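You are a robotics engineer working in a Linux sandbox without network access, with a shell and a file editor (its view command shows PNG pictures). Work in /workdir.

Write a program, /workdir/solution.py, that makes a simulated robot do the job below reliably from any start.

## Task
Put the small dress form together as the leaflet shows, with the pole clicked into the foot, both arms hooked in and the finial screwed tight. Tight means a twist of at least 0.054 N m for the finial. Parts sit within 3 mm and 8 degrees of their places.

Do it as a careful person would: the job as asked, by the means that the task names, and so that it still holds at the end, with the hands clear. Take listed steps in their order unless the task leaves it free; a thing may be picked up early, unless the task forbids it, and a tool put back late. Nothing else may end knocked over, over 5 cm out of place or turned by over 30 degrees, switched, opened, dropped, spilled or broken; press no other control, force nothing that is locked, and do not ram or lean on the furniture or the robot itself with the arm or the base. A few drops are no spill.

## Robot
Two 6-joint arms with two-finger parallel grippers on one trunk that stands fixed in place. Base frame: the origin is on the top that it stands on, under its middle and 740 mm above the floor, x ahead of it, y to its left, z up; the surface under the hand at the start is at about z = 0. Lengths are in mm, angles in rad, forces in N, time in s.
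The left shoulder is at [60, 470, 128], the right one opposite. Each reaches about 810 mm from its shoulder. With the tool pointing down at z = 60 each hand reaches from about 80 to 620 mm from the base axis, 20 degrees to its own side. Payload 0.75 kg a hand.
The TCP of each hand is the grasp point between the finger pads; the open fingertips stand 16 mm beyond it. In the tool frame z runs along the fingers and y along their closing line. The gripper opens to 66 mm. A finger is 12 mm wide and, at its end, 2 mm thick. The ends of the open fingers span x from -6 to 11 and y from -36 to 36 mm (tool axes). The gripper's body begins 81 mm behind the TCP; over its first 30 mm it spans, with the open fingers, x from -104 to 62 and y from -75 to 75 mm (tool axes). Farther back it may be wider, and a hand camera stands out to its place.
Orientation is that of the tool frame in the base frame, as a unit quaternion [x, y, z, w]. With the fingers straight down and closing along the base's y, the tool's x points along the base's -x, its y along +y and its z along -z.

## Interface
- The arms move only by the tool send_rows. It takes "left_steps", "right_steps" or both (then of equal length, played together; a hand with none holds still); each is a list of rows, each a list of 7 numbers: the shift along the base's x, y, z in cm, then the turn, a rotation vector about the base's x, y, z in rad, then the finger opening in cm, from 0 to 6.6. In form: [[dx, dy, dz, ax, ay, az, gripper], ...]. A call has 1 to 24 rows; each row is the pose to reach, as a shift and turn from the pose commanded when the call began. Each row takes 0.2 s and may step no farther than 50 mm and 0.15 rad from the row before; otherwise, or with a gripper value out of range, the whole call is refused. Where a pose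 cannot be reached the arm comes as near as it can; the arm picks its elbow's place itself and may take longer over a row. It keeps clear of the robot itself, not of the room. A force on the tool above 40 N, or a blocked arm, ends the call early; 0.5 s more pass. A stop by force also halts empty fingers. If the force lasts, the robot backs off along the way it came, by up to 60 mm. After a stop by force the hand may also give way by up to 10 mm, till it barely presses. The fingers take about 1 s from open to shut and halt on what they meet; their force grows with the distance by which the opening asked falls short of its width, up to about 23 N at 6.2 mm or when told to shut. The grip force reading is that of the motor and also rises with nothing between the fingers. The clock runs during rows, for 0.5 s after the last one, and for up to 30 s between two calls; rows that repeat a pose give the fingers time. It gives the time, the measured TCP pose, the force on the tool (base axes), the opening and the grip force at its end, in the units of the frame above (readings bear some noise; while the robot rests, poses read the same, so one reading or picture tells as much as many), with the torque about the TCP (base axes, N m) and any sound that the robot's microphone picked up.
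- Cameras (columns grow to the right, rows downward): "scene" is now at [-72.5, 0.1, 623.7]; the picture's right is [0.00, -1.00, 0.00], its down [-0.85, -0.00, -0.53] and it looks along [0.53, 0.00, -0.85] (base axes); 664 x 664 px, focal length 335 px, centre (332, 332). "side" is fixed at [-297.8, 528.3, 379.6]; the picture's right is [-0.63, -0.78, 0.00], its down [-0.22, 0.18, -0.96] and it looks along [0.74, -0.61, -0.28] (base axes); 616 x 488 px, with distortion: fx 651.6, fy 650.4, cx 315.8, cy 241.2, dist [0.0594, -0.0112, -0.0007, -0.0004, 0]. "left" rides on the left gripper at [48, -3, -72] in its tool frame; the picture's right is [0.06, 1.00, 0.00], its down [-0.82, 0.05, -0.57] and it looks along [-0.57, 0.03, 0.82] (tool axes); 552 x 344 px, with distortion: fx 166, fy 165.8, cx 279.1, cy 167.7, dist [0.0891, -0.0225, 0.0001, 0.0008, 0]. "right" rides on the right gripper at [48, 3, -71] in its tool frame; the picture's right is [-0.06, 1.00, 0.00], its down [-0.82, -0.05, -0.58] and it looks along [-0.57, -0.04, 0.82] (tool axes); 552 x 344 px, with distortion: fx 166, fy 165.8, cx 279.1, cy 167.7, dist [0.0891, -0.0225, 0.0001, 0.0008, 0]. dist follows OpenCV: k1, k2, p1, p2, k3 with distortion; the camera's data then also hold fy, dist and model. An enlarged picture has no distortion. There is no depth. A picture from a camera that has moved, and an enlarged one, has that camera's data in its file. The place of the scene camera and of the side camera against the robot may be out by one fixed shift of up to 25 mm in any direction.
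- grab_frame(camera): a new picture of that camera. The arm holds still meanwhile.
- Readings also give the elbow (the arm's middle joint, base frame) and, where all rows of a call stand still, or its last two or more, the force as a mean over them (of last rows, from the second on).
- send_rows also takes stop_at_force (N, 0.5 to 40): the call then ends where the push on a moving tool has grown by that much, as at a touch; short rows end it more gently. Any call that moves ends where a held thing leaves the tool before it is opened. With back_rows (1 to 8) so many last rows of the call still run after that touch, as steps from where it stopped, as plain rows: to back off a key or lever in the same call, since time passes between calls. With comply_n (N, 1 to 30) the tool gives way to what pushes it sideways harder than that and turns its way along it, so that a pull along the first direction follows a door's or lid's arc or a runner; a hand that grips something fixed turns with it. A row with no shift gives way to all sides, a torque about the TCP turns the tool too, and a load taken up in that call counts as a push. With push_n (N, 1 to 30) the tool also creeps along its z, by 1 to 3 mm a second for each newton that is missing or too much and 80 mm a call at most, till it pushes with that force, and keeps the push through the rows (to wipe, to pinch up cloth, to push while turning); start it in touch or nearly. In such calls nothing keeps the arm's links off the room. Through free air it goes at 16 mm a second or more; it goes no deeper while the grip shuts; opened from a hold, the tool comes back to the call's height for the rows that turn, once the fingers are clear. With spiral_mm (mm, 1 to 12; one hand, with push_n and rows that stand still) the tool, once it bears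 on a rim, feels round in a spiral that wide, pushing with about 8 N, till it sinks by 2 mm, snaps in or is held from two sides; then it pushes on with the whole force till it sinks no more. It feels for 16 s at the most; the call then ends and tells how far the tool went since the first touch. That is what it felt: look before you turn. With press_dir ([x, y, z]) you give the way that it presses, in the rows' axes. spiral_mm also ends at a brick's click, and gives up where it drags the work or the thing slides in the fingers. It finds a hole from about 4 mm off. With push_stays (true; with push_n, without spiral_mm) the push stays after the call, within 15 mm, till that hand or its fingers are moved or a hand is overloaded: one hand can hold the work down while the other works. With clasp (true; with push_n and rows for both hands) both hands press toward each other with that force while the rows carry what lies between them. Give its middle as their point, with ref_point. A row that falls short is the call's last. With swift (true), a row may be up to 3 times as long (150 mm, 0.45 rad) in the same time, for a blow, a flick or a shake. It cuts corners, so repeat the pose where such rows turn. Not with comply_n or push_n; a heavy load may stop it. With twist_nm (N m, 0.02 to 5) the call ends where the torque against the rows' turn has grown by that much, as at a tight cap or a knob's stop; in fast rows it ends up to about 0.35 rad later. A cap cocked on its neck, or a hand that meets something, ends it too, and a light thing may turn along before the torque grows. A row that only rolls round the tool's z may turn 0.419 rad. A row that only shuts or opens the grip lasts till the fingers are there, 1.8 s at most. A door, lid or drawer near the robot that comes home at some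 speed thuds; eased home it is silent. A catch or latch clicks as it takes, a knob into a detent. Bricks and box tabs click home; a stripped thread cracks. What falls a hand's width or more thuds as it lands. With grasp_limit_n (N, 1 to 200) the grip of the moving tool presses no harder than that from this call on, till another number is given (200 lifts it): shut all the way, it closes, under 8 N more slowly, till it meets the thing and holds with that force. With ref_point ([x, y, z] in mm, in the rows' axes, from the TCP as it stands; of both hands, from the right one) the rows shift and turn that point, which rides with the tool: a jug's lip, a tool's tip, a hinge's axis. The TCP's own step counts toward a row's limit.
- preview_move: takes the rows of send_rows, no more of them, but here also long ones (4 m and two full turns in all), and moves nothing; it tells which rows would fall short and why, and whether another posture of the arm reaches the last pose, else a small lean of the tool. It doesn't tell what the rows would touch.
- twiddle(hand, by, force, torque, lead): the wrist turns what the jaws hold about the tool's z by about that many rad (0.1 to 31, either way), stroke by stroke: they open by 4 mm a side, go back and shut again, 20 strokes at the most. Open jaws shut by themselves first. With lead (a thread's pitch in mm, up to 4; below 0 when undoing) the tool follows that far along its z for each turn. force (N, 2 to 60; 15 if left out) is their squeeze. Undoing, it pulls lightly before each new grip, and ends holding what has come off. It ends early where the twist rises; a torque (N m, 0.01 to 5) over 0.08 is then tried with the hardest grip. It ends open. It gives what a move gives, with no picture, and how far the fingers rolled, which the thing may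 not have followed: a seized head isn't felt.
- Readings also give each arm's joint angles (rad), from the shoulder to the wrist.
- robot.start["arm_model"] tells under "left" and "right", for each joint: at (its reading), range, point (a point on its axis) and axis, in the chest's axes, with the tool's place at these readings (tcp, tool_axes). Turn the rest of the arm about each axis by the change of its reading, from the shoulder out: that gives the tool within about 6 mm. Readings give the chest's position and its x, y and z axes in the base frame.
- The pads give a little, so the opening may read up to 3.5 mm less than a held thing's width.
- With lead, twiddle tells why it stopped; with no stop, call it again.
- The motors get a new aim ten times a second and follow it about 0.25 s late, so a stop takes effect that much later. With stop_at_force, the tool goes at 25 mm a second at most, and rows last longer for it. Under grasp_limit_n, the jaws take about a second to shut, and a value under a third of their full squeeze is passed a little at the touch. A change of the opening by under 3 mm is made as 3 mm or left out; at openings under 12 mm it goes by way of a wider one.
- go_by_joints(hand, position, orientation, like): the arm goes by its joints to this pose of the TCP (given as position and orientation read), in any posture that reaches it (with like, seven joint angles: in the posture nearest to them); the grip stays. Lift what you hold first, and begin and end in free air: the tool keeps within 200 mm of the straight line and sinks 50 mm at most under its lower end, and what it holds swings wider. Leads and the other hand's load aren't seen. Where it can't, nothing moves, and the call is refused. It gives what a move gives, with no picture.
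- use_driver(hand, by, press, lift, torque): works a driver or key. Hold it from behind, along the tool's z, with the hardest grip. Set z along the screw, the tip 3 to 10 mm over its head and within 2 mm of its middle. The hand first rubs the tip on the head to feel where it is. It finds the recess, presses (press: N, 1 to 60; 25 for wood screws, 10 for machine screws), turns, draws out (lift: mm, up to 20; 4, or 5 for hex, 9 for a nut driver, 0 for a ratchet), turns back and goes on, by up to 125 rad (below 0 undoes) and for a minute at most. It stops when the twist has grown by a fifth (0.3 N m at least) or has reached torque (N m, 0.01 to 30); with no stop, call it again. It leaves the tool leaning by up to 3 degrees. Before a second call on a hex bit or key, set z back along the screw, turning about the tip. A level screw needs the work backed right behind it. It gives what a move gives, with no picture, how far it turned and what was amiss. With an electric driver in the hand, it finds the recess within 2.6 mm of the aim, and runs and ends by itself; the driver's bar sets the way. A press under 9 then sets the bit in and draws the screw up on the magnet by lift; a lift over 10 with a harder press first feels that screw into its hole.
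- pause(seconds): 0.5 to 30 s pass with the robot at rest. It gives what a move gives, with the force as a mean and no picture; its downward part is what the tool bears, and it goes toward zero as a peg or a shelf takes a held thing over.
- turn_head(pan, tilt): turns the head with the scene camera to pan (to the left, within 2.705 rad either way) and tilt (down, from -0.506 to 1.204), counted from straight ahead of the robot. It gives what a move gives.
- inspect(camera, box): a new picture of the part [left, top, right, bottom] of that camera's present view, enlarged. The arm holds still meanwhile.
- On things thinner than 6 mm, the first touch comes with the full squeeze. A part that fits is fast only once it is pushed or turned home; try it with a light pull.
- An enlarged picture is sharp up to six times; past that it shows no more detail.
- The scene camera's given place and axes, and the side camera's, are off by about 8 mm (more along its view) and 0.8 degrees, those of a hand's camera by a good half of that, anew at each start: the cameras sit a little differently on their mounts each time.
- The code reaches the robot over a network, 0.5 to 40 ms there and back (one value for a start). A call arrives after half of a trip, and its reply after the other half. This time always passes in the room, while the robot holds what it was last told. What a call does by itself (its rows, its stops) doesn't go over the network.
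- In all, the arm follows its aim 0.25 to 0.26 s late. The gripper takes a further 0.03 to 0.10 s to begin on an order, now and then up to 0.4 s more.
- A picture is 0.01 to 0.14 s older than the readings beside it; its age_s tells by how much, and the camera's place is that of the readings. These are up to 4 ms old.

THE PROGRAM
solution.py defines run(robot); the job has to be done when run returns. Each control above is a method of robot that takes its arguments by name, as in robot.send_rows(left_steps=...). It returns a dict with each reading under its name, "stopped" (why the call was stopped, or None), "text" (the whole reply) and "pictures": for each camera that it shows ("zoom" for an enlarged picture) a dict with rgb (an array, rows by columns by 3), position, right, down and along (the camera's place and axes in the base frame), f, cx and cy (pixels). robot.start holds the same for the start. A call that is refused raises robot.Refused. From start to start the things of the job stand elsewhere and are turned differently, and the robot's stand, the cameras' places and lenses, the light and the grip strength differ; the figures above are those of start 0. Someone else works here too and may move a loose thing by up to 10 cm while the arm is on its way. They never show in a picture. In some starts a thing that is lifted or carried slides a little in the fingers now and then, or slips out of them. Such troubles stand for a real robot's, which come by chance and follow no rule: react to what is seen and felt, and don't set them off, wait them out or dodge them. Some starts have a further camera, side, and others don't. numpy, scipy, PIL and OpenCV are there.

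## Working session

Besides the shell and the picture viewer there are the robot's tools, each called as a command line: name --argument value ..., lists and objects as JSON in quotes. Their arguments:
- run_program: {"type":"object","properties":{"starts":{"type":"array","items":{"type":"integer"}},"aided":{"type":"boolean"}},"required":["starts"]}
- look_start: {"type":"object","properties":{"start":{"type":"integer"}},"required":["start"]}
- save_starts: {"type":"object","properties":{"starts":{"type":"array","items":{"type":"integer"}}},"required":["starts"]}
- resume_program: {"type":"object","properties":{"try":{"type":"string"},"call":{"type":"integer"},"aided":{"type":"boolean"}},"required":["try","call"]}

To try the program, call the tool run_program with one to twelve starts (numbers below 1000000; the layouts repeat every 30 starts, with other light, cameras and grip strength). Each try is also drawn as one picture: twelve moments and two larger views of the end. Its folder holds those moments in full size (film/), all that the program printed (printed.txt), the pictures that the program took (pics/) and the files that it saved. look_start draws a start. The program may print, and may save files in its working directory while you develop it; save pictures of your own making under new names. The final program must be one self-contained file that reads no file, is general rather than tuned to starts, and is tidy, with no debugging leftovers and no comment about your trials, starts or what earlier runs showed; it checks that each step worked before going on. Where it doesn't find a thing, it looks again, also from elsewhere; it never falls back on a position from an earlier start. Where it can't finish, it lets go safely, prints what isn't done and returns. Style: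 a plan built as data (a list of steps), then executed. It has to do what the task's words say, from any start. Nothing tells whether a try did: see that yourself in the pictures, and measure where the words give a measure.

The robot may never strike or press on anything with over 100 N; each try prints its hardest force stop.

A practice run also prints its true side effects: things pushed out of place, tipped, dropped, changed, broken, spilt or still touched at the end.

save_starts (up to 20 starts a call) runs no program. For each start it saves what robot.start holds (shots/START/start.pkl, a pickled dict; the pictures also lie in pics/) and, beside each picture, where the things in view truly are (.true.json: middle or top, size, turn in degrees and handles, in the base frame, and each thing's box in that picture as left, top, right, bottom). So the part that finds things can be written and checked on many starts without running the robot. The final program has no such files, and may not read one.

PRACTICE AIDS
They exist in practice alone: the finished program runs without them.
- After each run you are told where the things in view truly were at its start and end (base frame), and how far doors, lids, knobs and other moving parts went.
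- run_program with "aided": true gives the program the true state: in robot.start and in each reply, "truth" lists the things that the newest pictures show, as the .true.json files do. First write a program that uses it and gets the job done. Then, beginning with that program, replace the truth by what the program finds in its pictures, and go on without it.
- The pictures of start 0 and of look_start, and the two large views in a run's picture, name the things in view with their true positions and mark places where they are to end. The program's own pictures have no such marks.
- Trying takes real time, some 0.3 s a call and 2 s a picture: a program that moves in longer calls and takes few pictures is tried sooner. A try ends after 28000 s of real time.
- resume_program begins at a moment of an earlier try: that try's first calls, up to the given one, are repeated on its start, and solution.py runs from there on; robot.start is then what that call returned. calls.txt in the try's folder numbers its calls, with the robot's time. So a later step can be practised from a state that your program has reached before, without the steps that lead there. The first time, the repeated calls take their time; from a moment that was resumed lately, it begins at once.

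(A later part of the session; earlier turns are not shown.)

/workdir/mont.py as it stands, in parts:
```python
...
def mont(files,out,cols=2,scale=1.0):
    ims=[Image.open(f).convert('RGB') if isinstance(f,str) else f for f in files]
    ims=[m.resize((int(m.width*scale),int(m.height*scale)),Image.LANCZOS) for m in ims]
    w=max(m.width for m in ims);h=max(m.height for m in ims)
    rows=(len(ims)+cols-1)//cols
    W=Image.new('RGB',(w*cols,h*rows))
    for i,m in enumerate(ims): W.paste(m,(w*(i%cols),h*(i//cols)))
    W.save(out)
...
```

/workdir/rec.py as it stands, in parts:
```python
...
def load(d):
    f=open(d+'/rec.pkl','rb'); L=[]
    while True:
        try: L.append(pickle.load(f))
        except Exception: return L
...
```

run_program --starts '[212,214,215,217,221,226,228,229,231,233,235,238]'

```text
start 212: the program ran to its end; ended at 1536 s after 1000 calls; force stops 0; side effects: none; picture: runs/038_start212/film.png
truly, at the start (base frame, mm): wooden stem middle [260.0, -171.0, 24.0], turned 175.0 degrees; hip block middle [316.0, 217.0, 28.0], turned -172.0 degrees; waist block middle [460.0, -206.0, 23.0], turned 63.0 degrees; chest block middle [399.0, -341.0, 26.0], turned 87.0 degrees; shoulder block middle [426.0, 246.0, 23.0], turned -131.0 degrees; neck block middle [118.0, -9.0, 11.0], turned 126.0 degrees; neck plate middle [499.0, 141.0, 14.0], turned 164.0 degrees; padded arm middle [280.0, -42.0, 17.0], turned 0.0 degrees; padded arm middle [466.0, -38.0, 17.0], turned -180.0 degrees; square pole middle [485.0, 95.0, 123.0], turned -90.0 degrees; finial middle [468.0, -319.0, 22.0], turned -131.0 degrees; dress form foot middle [380.0, -40.0, 32.0], turned -90.0 degrees; brown project board middle [470.0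, -40.0, 19.0], turned -90.0 degrees; leaflet middle [634.0, -40.0, 142.0], turned -90.0 degrees
truly, at the end (base frame, mm): wooden stem middle [381.0, -40.0, 69.0], turned -90.0 degrees; hip block middle [381.0, -40.0, 103.0], turned 90.0 degrees; waist block middle [380.0, -40.0, 136.0], turned 90.0 degrees; chest block middle [381.0, -40.0, 166.0], turned 90.0 degrees; shoulder block middle [380.0, -40.0, 197.0], turned 89.0 degrees; neck block middle [380.0, -40.0, 221.0], turned 90.0 degrees; neck plate middle [381.0, -40.0, 237.0], turned 89.0 degrees; padded arm middle [381.0, 1.0, 163.0], turned 89.0 degrees; padded arm middle [379.0, -81.0, 163.0], turned -91.0 degrees; square pole middle [380.0, -40.0, 138.0], turned 180.0 degrees; finial middle [380.0, -40.0, 255.0], turned -8.0 degrees
The dress form is together.

start 214: the program ran to its end; ended at 1408 s after 935 calls; force stops 0; side effects: none; picture: runs/038_start214/film.png
truly, at the start (base frame, mm): wooden stem middle [314.0, -144.0, 24.0], turned 104.0 degrees; hip block middle [296.0, 212.0, 28.0], turned 121.0 degrees; waist block middle [417.0, -158.0, 23.0], turned 14.0 degrees; chest block middle [429.0, -261.0, 26.0], turned 126.0 degrees; shoulder block middle [421.0, 258.0, 23.0], turned 53.0 degrees; neck block middle [119.0, 51.0, 11.0], turned -153.0 degrees; neck plate middle [501.0, -161.0, 14.0], turned 98.0 degrees; padded arm middle [280.0, -42.0, 17.0], turned 0.0 degrees; padded arm middle [466.0, -38.0, 17.0], turned -180.0 degrees; square pole middle [485.0, 95.0, 123.0], turned -90.0 degrees; finial middle [395.0, 82.0, 22.0], turned 19.0 degrees; dress form foot middle [380.0, -40.0, 32.0], turned -90.0 degrees; brown project board middle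 [470.0, -40.0, 19.0], turned -90.0 degrees; leaflet middle [634.0, -40.0, 142.0], turned -90.0 degrees
truly, at the end (base frame, mm): wooden stem middle [381.0, -40.0, 69.0], turned 180.0 degrees; hip block middle [381.0, -40.0, 103.0], turned -90.0 degrees; waist block middle [381.0, -40.0, 136.0], turned 90.0 degrees; chest block middle [381.0, -40.0, 166.0], turned -89.0 degrees; shoulder block middle [381.0, -40.0, 197.0], turned -89.0 degrees; neck block middle [381.0, -40.0, 221.0], turned -89.0 degrees; neck plate middle [381.0, -40.0, 237.0], turned 90.0 degrees; padded arm middle [380.0, 1.0, 163.0], turned 91.0 degrees; padded arm middle [382.0, -81.0, 163.0], turned -89.0 degrees; square pole middle [381.0, -40.0, 138.0], turned -180.0 degrees; finial middle [381.0, -40.0, 255.0], turned 30.0 degrees
The dress form is together.

start 215: the program ran to its end; ended at 1573 s after 1112 calls; force stops 0; side effects: none; picture: runs/038_start215/film.png
truly, at the start (base frame, mm): wooden stem middle [214.0, -106.0, 24.0], turned -54.0 degrees; hip block middle [220.0, 269.0, 28.0], turned 21.0 degrees; waist block middle [452.0, -261.0, 23.0], turned -152.0 degrees; chest block middle [349.0, -147.0, 26.0], turned 21.0 degrees; shoulder block middle [352.0, 315.0, 23.0], turned 135.0 degrees; neck block middle [52.0, 114.0, 11.0], turned -164.0 degrees; neck plate middle [327.0, 227.0, 14.0], turned 68.0 degrees; padded arm middle [230.0, 8.0, 17.0], turned 0.0 degrees; padded arm middle [416.0, 12.0, 17.0], turned -180.0 degrees; square pole middle [435.0, 145.0, 123.0], turned -90.0 degrees; finial middle [284.0, -305.0, 22.0], turned -43.0 degrees; dress form foot middle [330.0, 10.0, 32.0], turned -90.0 degrees; brown project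 board middle [420.0, 10.0, 19.0], turned -90.0 degrees; leaflet middle [584.0, 10.0, 142.0], turned -90.0 degrees
truly, at the end (base frame, mm): wooden stem middle [331.0, 10.0, 69.0], turned -90.0 degrees; hip block middle [331.0, 10.0, 103.0], turned -90.0 degrees; waist block middle [331.0, 11.0, 136.0], turned -91.0 degrees; chest block middle [331.0, 11.0, 166.0], turned 90.0 degrees; shoulder block middle [331.0, 10.0, 197.0], turned -90.0 degrees; neck block middle [331.0, 10.0, 221.0], turned -89.0 degrees; neck plate middle [330.0, 10.0, 237.0], turned 90.0 degrees; padded arm middle [330.0, 52.0, 163.0], turned 90.0 degrees; padded arm middle [331.0, -31.0, 163.0], turned -90.0 degrees; square pole middle [331.0, 10.0, 138.0], turned -180.0 degrees; finial middle [331.0, 10.0, 255.0], turned 66.0 degrees
hook in the first arm: the padded arm is not where it was
The dress form is together.

start 217: the program ran to its end; ended at 1504 s after 1042 calls; force stops 0; side effects: none; picture: runs/038_start217/film.png
truly, at the start (base frame, mm): wooden stem middle [276.0, -53.0, 24.0], turned -175.0 degrees; hip block middle [390.0, 320.0, 28.0], turned 7.0 degrees; waist block middle [475.0, -160.0, 23.0], turned -102.0 degrees; chest block middle [351.0, -207.0, 26.0], turned 113.0 degrees; shoulder block middle [370.0, 185.0, 23.0], turned -6.0 degrees; neck block middle [224.0, 229.0, 20.0], turned 9.0 degrees; neck plate middle [451.0, -61.0, 14.0], turned 176.0 degrees; padded arm middle [280.0, 58.0, 17.0], turned 0.0 degrees; padded arm middle [466.0, 62.0, 17.0], turned -180.0 degrees; square pole middle [485.0, 195.0, 123.0], turned -90.0 degrees; finial middle [466.0, -255.0, 22.0], turned -61.0 degrees; dress form foot middle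 [380.0, 60.0, 32.0], turned -90.0 degrees; brown project board middle [470.0, 60.0, 19.0], turned -90.0 degrees; leaflet middle [634.0, 60.0, 142.0], turned -90.0 degrees
truly, at the end (base frame, mm): wooden stem middle [380.0, 59.0, 69.0], turned 90.0 degrees; hip block middle [381.0, 59.0, 103.0], turned -90.0 degrees; waist block middle [381.0, 60.0, 136.0], turned -90.0 degrees; chest block middle [380.0, 60.0, 166.0], turned 90.0 degrees; shoulder block middle [381.0, 59.0, 197.0], turned -90.0 degrees; neck block middle [380.0, 60.0, 221.0], turned -90.0 degrees; neck plate middle [380.0, 59.0, 237.0], turned -180.0 degrees; padded arm middle [380.0, 101.0, 163.0], turned 90.0 degrees; padded arm middle [380.0, 18.0, 163.0], turned -90.0 degrees; square pole middle [380.0, 60.0, 138.0], turned 180.0 degrees; finial middle [380.0, 60.0, 255.0], turned -67.0 degrees
slide on the neck plate: the right arm was stopped on its way: stopped in row 1 (right hand): the held thing left the tool; the commanded pose is now the measured one
The dress form is together.

start 221: the program ran to its end; ended at 1499 s after 974 calls; force stops 0; side effects: none; picture: runs/038_start221/film.png
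truly, at the start (base frame, mm): wooden stem middle [170.0, -115.0, 24.0], turned -90.0 degrees; hip block middle [135.0, 291.0, 28.0], turned 133.0 degrees; waist block middle [341.0, -151.0, 23.0], turned 0.0 degrees; chest block middle [253.0, -257.0, 26.0], turned 35.0 degrees; shoulder block middle [376.0, 227.0, 23.0], turned 170.0 degrees; neck block middle [142.0, 109.0, 20.0], turned -161.0 degrees; neck plate middle [301.0, 110.0, 14.0], turned -167.0 degrees; padded arm middle [180.0, 8.0, 17.0], turned 0.0 degrees; padded arm middle [366.0, 12.0, 17.0], turned -180.0 degrees; square pole middle [385.0, 145.0, 123.0], turned -90.0 degrees; finial middle [226.0, 136.0, 22.0], turned -42.0 degrees; dress form foot middle [280.0, 10.0, 32.0], turned -90.0 degrees; brown project board middle [370.0, 10.0, 19.0], turned -90.0 degrees; leaflet middle [534.0, 10.0, 142.0], turned -90.0 degrees
truly, at the end (base frame, mm): wooden stem middle [280.0, 9.0, 69.0], turned -1.0 degrees; hip block middle [281.0, 9.0, 103.0], turned -90.0 degrees; waist block middle [281.0, 9.0, 136.0], turned 90.0 degrees; chest block middle [280.0, 9.0, 166.0], turned -90.0 degrees; shoulder block middle [281.0, 9.0, 197.0], turned 90.0 degrees; neck block middle [281.0, 9.0, 221.0], turned -90.0 degrees; neck plate middle [280.0, 9.0, 237.0], turned 180.0 degrees; padded arm middle [281.0, -32.0, 163.0], turned -90.0 degrees; padded arm middle [281.0, 50.0, 163.0], turned 90.0 degrees; square pole middle [281.0, 9.0, 138.0], turned 179.0 degrees; finial middle [281.0, 9.0, 255.0], turned -32.0 degrees
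The dress form is together.

start 226: the program ran to its end; ended at 1455 s after 971 calls; force stops 0; side effects: none; picture: runs/038_start226/film.png
truly, at the start (base frame, mm): wooden stem middle [161.0, -94.0, 24.0], turned -147.0 degrees; hip block middle [153.0, 306.0, 28.0], turned 167.0 degrees; waist block middle [370.0, -175.0, 23.0], turned -93.0 degrees; chest block middle [205.0, -195.0, 26.0], turned 174.0 degrees; shoulder block middle [332.0, 278.0, 23.0], turned 37.0 degrees; neck block middle [130.0, 148.0, 20.0], turned -144.0 degrees; neck plate middle [283.0, 125.0, 14.0], turned 12.0 degrees; padded arm middle [180.0, 8.0, 17.0], turned 0.0 degrees; padded arm middle [366.0, 12.0, 17.0], turned -180.0 degrees; square pole middle [385.0, 145.0, 123.0], turned -90.0 degrees; finial middle [296.0, -115.0, 22.0], turned -50.0 degrees; dress form foot middle [280.0, 10.0, 32.0], turned -90.0 degrees; brown project board middle [370.0, 10.0, 19.0], turned -90.0 degrees; leaflet middle [534.0, 10.0, 142.0], turned -90.0 degrees
truly, at the end (base frame, mm): wooden stem middle [280.0, 9.0, 69.0], turned -90.0 degrees; hip block middle [281.0, 10.0, 103.0], turned -90.0 degrees; waist block middle [281.0, 10.0, 136.0], turned -90.0 degrees; chest block middle [280.0, 10.0, 166.0], turned -90.0 degrees; shoulder block middle [280.0, 10.0, 197.0], turned -90.0 degrees; neck block middle [280.0, 10.0, 221.0], turned -90.0 degrees; neck plate middle [280.0, 10.0, 237.0], turned 0.0 degrees; padded arm middle [281.0, 51.0, 163.0], turned 90.0 degrees; padded arm middle [280.0, -32.0, 163.0], turned -90.0 degrees; square pole middle [280.0, 10.0, 138.0], turned -180.0 degrees; finial middle [280.0, 10.0, 255.0], turned -70.0 degrees
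The dress form is together.

start 228: the program ran to its end; ended at 1482 s after 1013 calls; force stops 0; side effects: none; picture: runs/038_start228/film.png
truly, at the start (base frame, mm): wooden stem middle [235.0, -92.0, 24.0], turned -167.0 degrees; hip block middle [166.0, 326.0, 28.0], turned 51.0 degrees; waist block middle [328.0, -219.0, 23.0], turned -88.0 degrees; chest block middle [225.0, -281.0, 26.0], turned -13.0 degrees; shoulder block middle [319.0, 259.0, 23.0], turned -84.0 degrees; neck block middle [168.0, 228.0, 20.0], turned 29.0 degrees; neck plate middle [278.0, 139.0, 14.0], turned 134.0 degrees; padded arm middle [180.0, 8.0, 17.0], turned 0.0 degrees; padded arm middle [366.0, 12.0, 17.0], turned -180.0 degrees; square pole middle [385.0, 145.0, 123.0], turned -90.0 degrees; finial middle [203.0, -163.0, 22.0], turned -3.0 degrees; dress form foot middle [280.0, 10.0, 32.0], turned -90.0 degrees; brown project board middle [370.0, 10.0, 19.0], turned -90.0 degrees; leaflet middle [534.0, 10.0, 142.0], turned -90.0 degrees
truly, at the end (base frame, mm): wooden stem middle [281.0, 9.0, 69.0], turned 179.0 degrees; hip block middle [281.0, 9.0, 103.0], turned -90.0 degrees; waist block middle [281.0, 9.0, 136.0], turned -91.0 degrees; chest block middle [281.0, 9.0, 166.0], turned 90.0 degrees; shoulder block middle [281.0, 9.0, 197.0], turned -91.0 degrees; neck block middle [281.0, 9.0, 221.0], turned 90.0 degrees; neck plate middle [281.0, 9.0, 237.0], turned -180.0 degrees; padded arm middle [281.0, 50.0, 163.0], turned 89.0 degrees; padded arm middle [281.0, -32.0, 163.0], turned -91.0 degrees; square pole middle [281.0, 9.0, 138.0], turned 180.0 degrees; finial middle [281.0, 9.0, 255.0], turned 69.0 degrees
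The dress form is together.

start 229: the program ran to its end; ended at 1510 s after 966 calls; force stops 0; side effects: none; picture: runs/038_start229/film.png
truly, at the start (base frame, mm): wooden stem middle [270.0, -165.0, 24.0], turned -90.0 degrees; hip block middle [245.0, 244.0, 28.0], turned -162.0 degrees; waist block middle [482.0, -336.0, 23.0], turned -161.0 degrees; chest block middle [346.0, -338.0, 26.0], turned -110.0 degrees; shoulder block middle [469.0, 176.0, 23.0], turned 139.0 degrees; neck block middle [229.0, 152.0, 20.0], turned -114.0 degrees; neck plate middle [334.0, 243.0, 14.0], turned -28.0 degrees; padded arm middle [280.0, -42.0, 17.0], turned 0.0 degrees; padded arm middle [466.0, -38.0, 17.0], turned -180.0 degrees; square pole middle [485.0, 95.0, 123.0], turned -90.0 degrees; finial middle [398.0, 90.0, 22.0], turned -74.0 degrees; dress form foot middle [380.0, -40.0, 32.0], turned -90.0 degrees; brown project board middle [470.0, -40.0, 19.0], turned -90.0 degrees; leaflet middle [634.0, -40.0, 142.0], turned -90.0 degrees
truly, at the end (base frame, mm): wooden stem middle [380.0, -40.0, 69.0], turned -90.0 degrees; hip block middle [381.0, -40.0, 103.0], turned 90.0 degrees; waist block middle [380.0, -40.0, 136.0], turned -90.0 degrees; chest block middle [381.0, -40.0, 166.0], turned -90.0 degrees; shoulder block middle [380.0, -39.0, 197.0], turned 90.0 degrees; neck block middle [380.0, -40.0, 221.0], turned -90.0 degrees; neck plate middle [381.0, -40.0, 237.0], turned 180.0 degrees; padded arm middle [380.0, 2.0, 163.0], turned 90.0 degrees; padded arm middle [380.0, -81.0, 163.0], turned -90.0 degrees; square pole middle [380.0, -40.0, 138.0], turned 180.0 degrees; finial middle [380.0, -40.0, 255.0],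 turned -81.0 degrees
The dress form is together.

start 231: the program ran to its end; ended at 1555 s after 1021 calls; force stops 0; side effects: none; picture: runs/038_start231/film.png
truly, at the start (base frame, mm): wooden stem middle [212.0, -110.0, 24.0], turned -176.0 degrees; hip block middle [101.0, 266.0, 27.0], turned 150.0 degrees; waist block middle [369.0, -295.0, 23.0], turned 27.0 degrees; chest block middle [188.0, -193.0, 26.0], turned -36.0 degrees; shoulder block middle [327.0, 230.0, 23.0], turned -101.0 degrees; neck block middle [120.0, 183.0, 20.0], turned 6.0 degrees; neck plate middle [355.0, -174.0, 14.0], turned 127.0 degrees; padded arm middle [180.0, 8.0, 17.0], turned 0.0 degrees; padded arm middle [366.0, 12.0, 17.0], turned -180.0 degrees; square pole middle [385.0, 145.0, 123.0], turned -90.0 degrees; finial middle [343.0, 141.0, 22.0], turned 175.0 degrees; dress form foot middle [280.0, 10.0, 32.0], turned -90.0 degrees; brown project board middle [370.0, 10.0, 19.0], turned -90.0 degrees; leaflet middle [534.0, 10.0, 142.0], turned -90.0 degrees
truly, at the end (base frame, mm): wooden stem middle [281.0, 9.0, 69.0], turned -90.0 degrees; hip block middle [281.0, 9.0, 103.0], turned -89.0 degrees; waist block middle [280.0, 9.0, 136.0], turned -89.0 degrees; chest block middle [280.0, 9.0, 166.0], turned -89.0 degrees; shoulder block middle [280.0, 9.0, 197.0], turned -90.0 degrees; neck block middle [280.0, 9.0, 221.0], turned 90.0 degrees; neck plate middle [280.0, 9.0, 237.0], turned -90.0 degrees; padded arm middle [280.0, 50.0, 163.0], turned 90.0 degrees; padded arm middle [281.0, -32.0, 163.0], turned -90.0 degrees; square pole middle [280.0, 9.0, 138.0], turned 180.0 degrees; finial middle [280.0, 9.0, 255.0], turned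 72.0 degrees
The dress form is together.

start 233: the program ran to its end; ended at 1612 s after 1076 calls; force stops 0; side effects: none; picture: runs/038_start233/film.png
truly, at the start (base frame, mm): wooden stem middle [130.0, -105.0, 24.0], turned -179.0 degrees; hip block middle [153.0, 254.0, 28.0], turned -109.0 degrees; waist block middle [318.0, -278.0, 23.0], turned 86.0 degrees; chest block middle [190.0, -252.0, 26.0], turned -58.0 degrees; shoulder block middle [326.0, 245.0, 23.0], turned 82.0 degrees; neck block middle [-33.0, 108.0, 11.0], turned -61.0 degrees; neck plate middle [334.0, -76.0, 14.0], turned 156.0 degrees; padded arm middle [130.0, 8.0, 17.0], turned 0.0 degrees; padded arm middle [316.0, 12.0, 17.0], turned -180.0 degrees; square pole middle [335.0, 145.0, 123.0], turned -90.0 degrees; finial middle [197.0, -91.0, 22.0], turned -158.0 degrees; leaflet middle [484.0, 10.0, 142.0], turned -90.0 degrees; brown project board middle [320.0, 10.0, 19.0], turned -90.0 degrees; dress form foot middle [230.0, 10.0, 32.0], turned -90.0 degrees
truly, at the end (base frame, mm): wooden stem middle [231.0, 9.0, 69.0], turned -90.0 degrees; hip block middle [231.0, 9.0, 103.0], turned -90.0 degrees; waist block middle [230.0, 10.0, 136.0], turned 90.0 degrees; chest block middle [230.0, 10.0, 166.0], turned -91.0 degrees; shoulder block middle [230.0, 9.0, 197.0], turned 90.0 degrees; neck block middle [231.0, 9.0, 221.0], turned -90.0 degrees; neck plate middle [230.0, 9.0, 237.0], turned 180.0 degrees; padded arm middle [230.0, 50.0, 163.0], turned 90.0 degrees; padded arm middle [230.0, -32.0, 163.0], turned -90.0 degrees; square pole middle [230.0, 9.0, 138.0], turned 180.0 degrees; finial middle [230.0, 9.0, 255.0], turned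 -166.0 degrees
slide on the neck block: the neck block is not where it was
The dress form is together.

start 235: the program ran to its end; ended at 1592 s after 1068 calls; force stops 0; side effects: none; picture: runs/038_start235/film.png
truly, at the start (base frame, mm): wooden stem middle [136.0, -132.0, 24.0], turned 77.0 degrees; hip block middle [180.0, 219.0, 28.0], turned 124.0 degrees; waist block middle [410.0, -261.0, 23.0], turned -21.0 degrees; chest block middle [233.0, -304.0, 26.0], turned 175.0 degrees; shoulder block middle [293.0, 214.0, 23.0], turned 144.0 degrees; neck block middle [51.0, 152.0, 17.0], turned -63.0 degrees; neck plate middle [248.0, 125.0, 14.0], turned -54.0 degrees; padded arm middle [130.0, 8.0, 17.0], turned 0.0 degrees; padded arm middle [316.0, 12.0, 17.0], turned -180.0 degrees; square pole middle [335.0, 145.0, 123.0], turned -90.0 degrees; finial middle [294.0, -244.0, 22.0], turned 1.0 degrees; leaflet middle [484.0, 10.0, 142.0], turned -90.0 degrees; brown project board middle [320.0, 10.0, 19.0], turned -90.0 degrees; dress form foot middle [230.0, 10.0, 32.0], turned -90.0 degrees
truly, at the end (base frame, mm): wooden stem middle [231.0, 9.0, 69.0], turned 180.0 degrees; hip block middle [231.0, 9.0, 103.0], turned -90.0 degrees; waist block middle [231.0, 9.0, 136.0], turned 89.0 degrees; chest block middle [230.0, 9.0, 166.0], turned -90.0 degrees; shoulder block middle [231.0, 9.0, 197.0], turned 91.0 degrees; neck block middle [231.0, 9.0, 221.0], turned -90.0 degrees; neck plate middle [231.0, 9.0, 237.0], turned 1.0 degrees; padded arm middle [230.0, 50.0, 163.0], turned 91.0 degrees; padded arm middle [232.0, -32.0, 163.0], turned -89.0 degrees; square pole middle [230.0, 9.0, 138.0], turned 180.0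 degrees; finial middle [230.0, 9.0, 255.0], turned -5.0 degrees
set the finial on the pole: the finial is not where it was
The dress form is together.

start 238: the program ran to its end; ended at 1556 s after 1044 calls; force stops 0; side effects: none; picture: runs/038_start238/film.png
truly, at the start (base frame, mm): wooden stem middle [120.0, -115.0, 24.0], turned -90.0 degrees; hip block middle [145.0, 230.0, 28.0], turned -82.0 degrees; waist block middle [305.0, -133.0, 23.0], turned 175.0 degrees; chest block middle [153.0, -264.0, 26.0], turned 104.0 degrees; shoulder block middle [254.0, 145.0, 23.0], turned -94.0 degrees; neck block middle [76.0, 177.0, 20.0], turned 87.0 degrees; neck plate middle [220.0, 222.0, 14.0], turned -50.0 degrees; padded arm middle [130.0, 8.0, 17.0], turned 0.0 degrees; padded arm middle [316.0, 12.0, 17.0], turned -180.0 degrees; square pole middle [331.0, 142.0, 123.0], turned -90.0 degrees; finial middle [349.0, -233.0, 22.0], turned -179.0 degrees; leaflet middle [484.0, 10.0, 142.0], turned -90.0 degrees; brown project board middle [320.0, 10.0, 19.0], turned -90.0 degrees; dress form foot middle [230.0, 10.0, 32.0], turned -90.0 degrees
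truly, at the end (base frame, mm): wooden stem middle [231.0, 9.0, 69.0], turned 0.0 degrees; hip block middle [230.0, 9.0, 103.0], turned -90.0 degrees; waist block middle [230.0, 9.0, 136.0], turned -90.0 degrees; chest block middle [230.0, 9.0, 166.0], turned -90.0 degrees; shoulder block middle [231.0, 9.0, 197.0], turned -90.0 degrees; neck block middle [230.0, 9.0, 221.0], turned 91.0 degrees; neck plate middle [231.0, 9.0, 237.0], turned -179.0 degrees; padded arm middle [231.0, 50.0, 163.0], turned 90.0 degrees; padded arm middle [231.0, -32.0, 163.0], turned -90.0 degrees; square pole middle [231.0, 9.0, 138.0], turned -180.0 degrees; finial middle [231.0, 9.0, 255.0], turned -168.0 degrees
The dress form is together.
```

```bash
cd /workdir; cp solution.py good_038.py; ls runs/038_start217 runs/038_start217/film; ls runs/038_start217/pics | wc -l; cat runs/038_start217/printed.txt; grep -n -v -E "^[0-9]+ [0-9.]+ s (send_rows|inspect|grab_frame|go_by_joints|turn_head)$" runs/038_start2{15,17,33,35}/calls.txt | cut -c1-220 | head -20; ls runs/038_start217/pics | tail -8
```

```text
runs/038_start217:
calls.txt
film
film.png
pics
printed.txt
solution.py

runs/038_start217/film:
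00_0s.png
01_50s.png
02_106s.png
03_219s.png
04_330s.png
05_476s.png
06_623s.png
07_737s.png
08_855s.png
09_1052s.png
10_1297s.png
11_1504s.png
774
slide on the neck plate: the right arm was stopped on its way: stopped in row 1 (right hand): the held thing left the tool; the commanded pose is now the measured one
The dress form is together.
892_zoom.json
892_zoom.png
933_zoom.json
933_zoom.png
934_zoom.json
934_zoom.png
936_zoom.json
936_zoom.png
```

View /workdir/runs/038_start217/film.png

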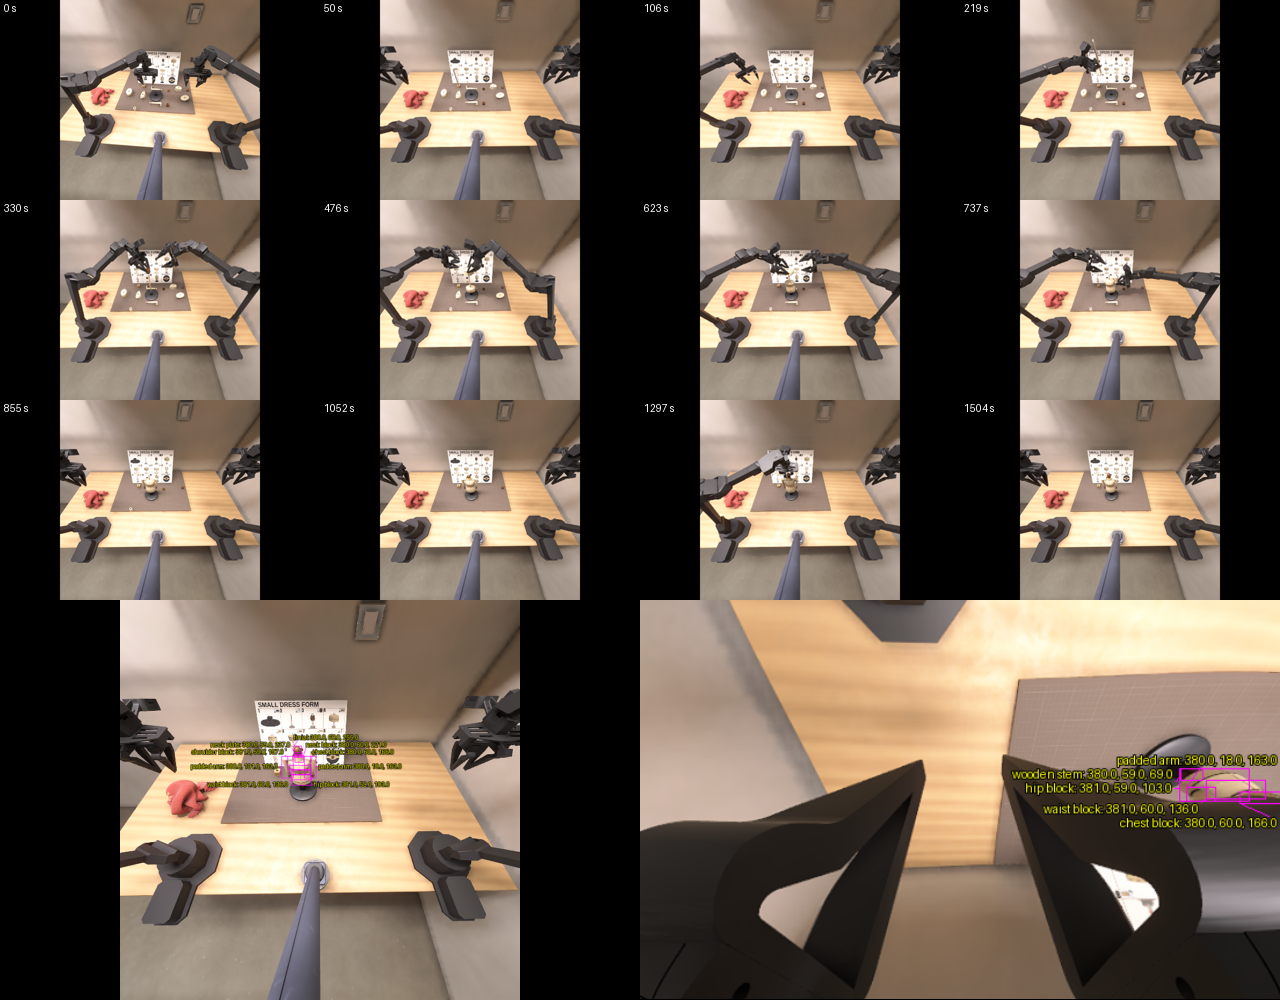

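```bash
cd /workdir; cat > t_last.py <<'E'
# montage of the closing close-up of each start.  t_last.py RUN
import sys,glob,json,os; from PIL import Image,ImageDraw; from mont import mont
ims=[]
for d in sorted(glob.glob('runs/%s_start*'%sys.argv[1])):
    fs=sorted(glob.glob(d+'/pics/*_zoom.png'),key=lambda f:int(os.path.basename(f).split('_')[0]))
    f=max(fs[-3:],key=lambda f:-abs(json.load(open(f[:-3]+'json'))['f']-1450))
    im=Image.open(f).convert('RGB').resize((400,400),Image.LANCZOS); ImageDraw.Draw(im).text((4,385),d[5:]+' '+os.path.basename(f),fill=(255,255,0)); ims.append(im)
mont(ims,'m1.png',4,1)
E
python3 t_last.py 038; ls runs/038_start217/pics | sort -n | tail -4; tail -3 runs/038_start217/calls.txt
```

```text
1095_zoom.json
1095_zoom.png
1096_zoom.json
1096_zoom.png
1040 1504.4 s inspect
1041 1504.4 s inspect
1042 1504.5 s inspect
```

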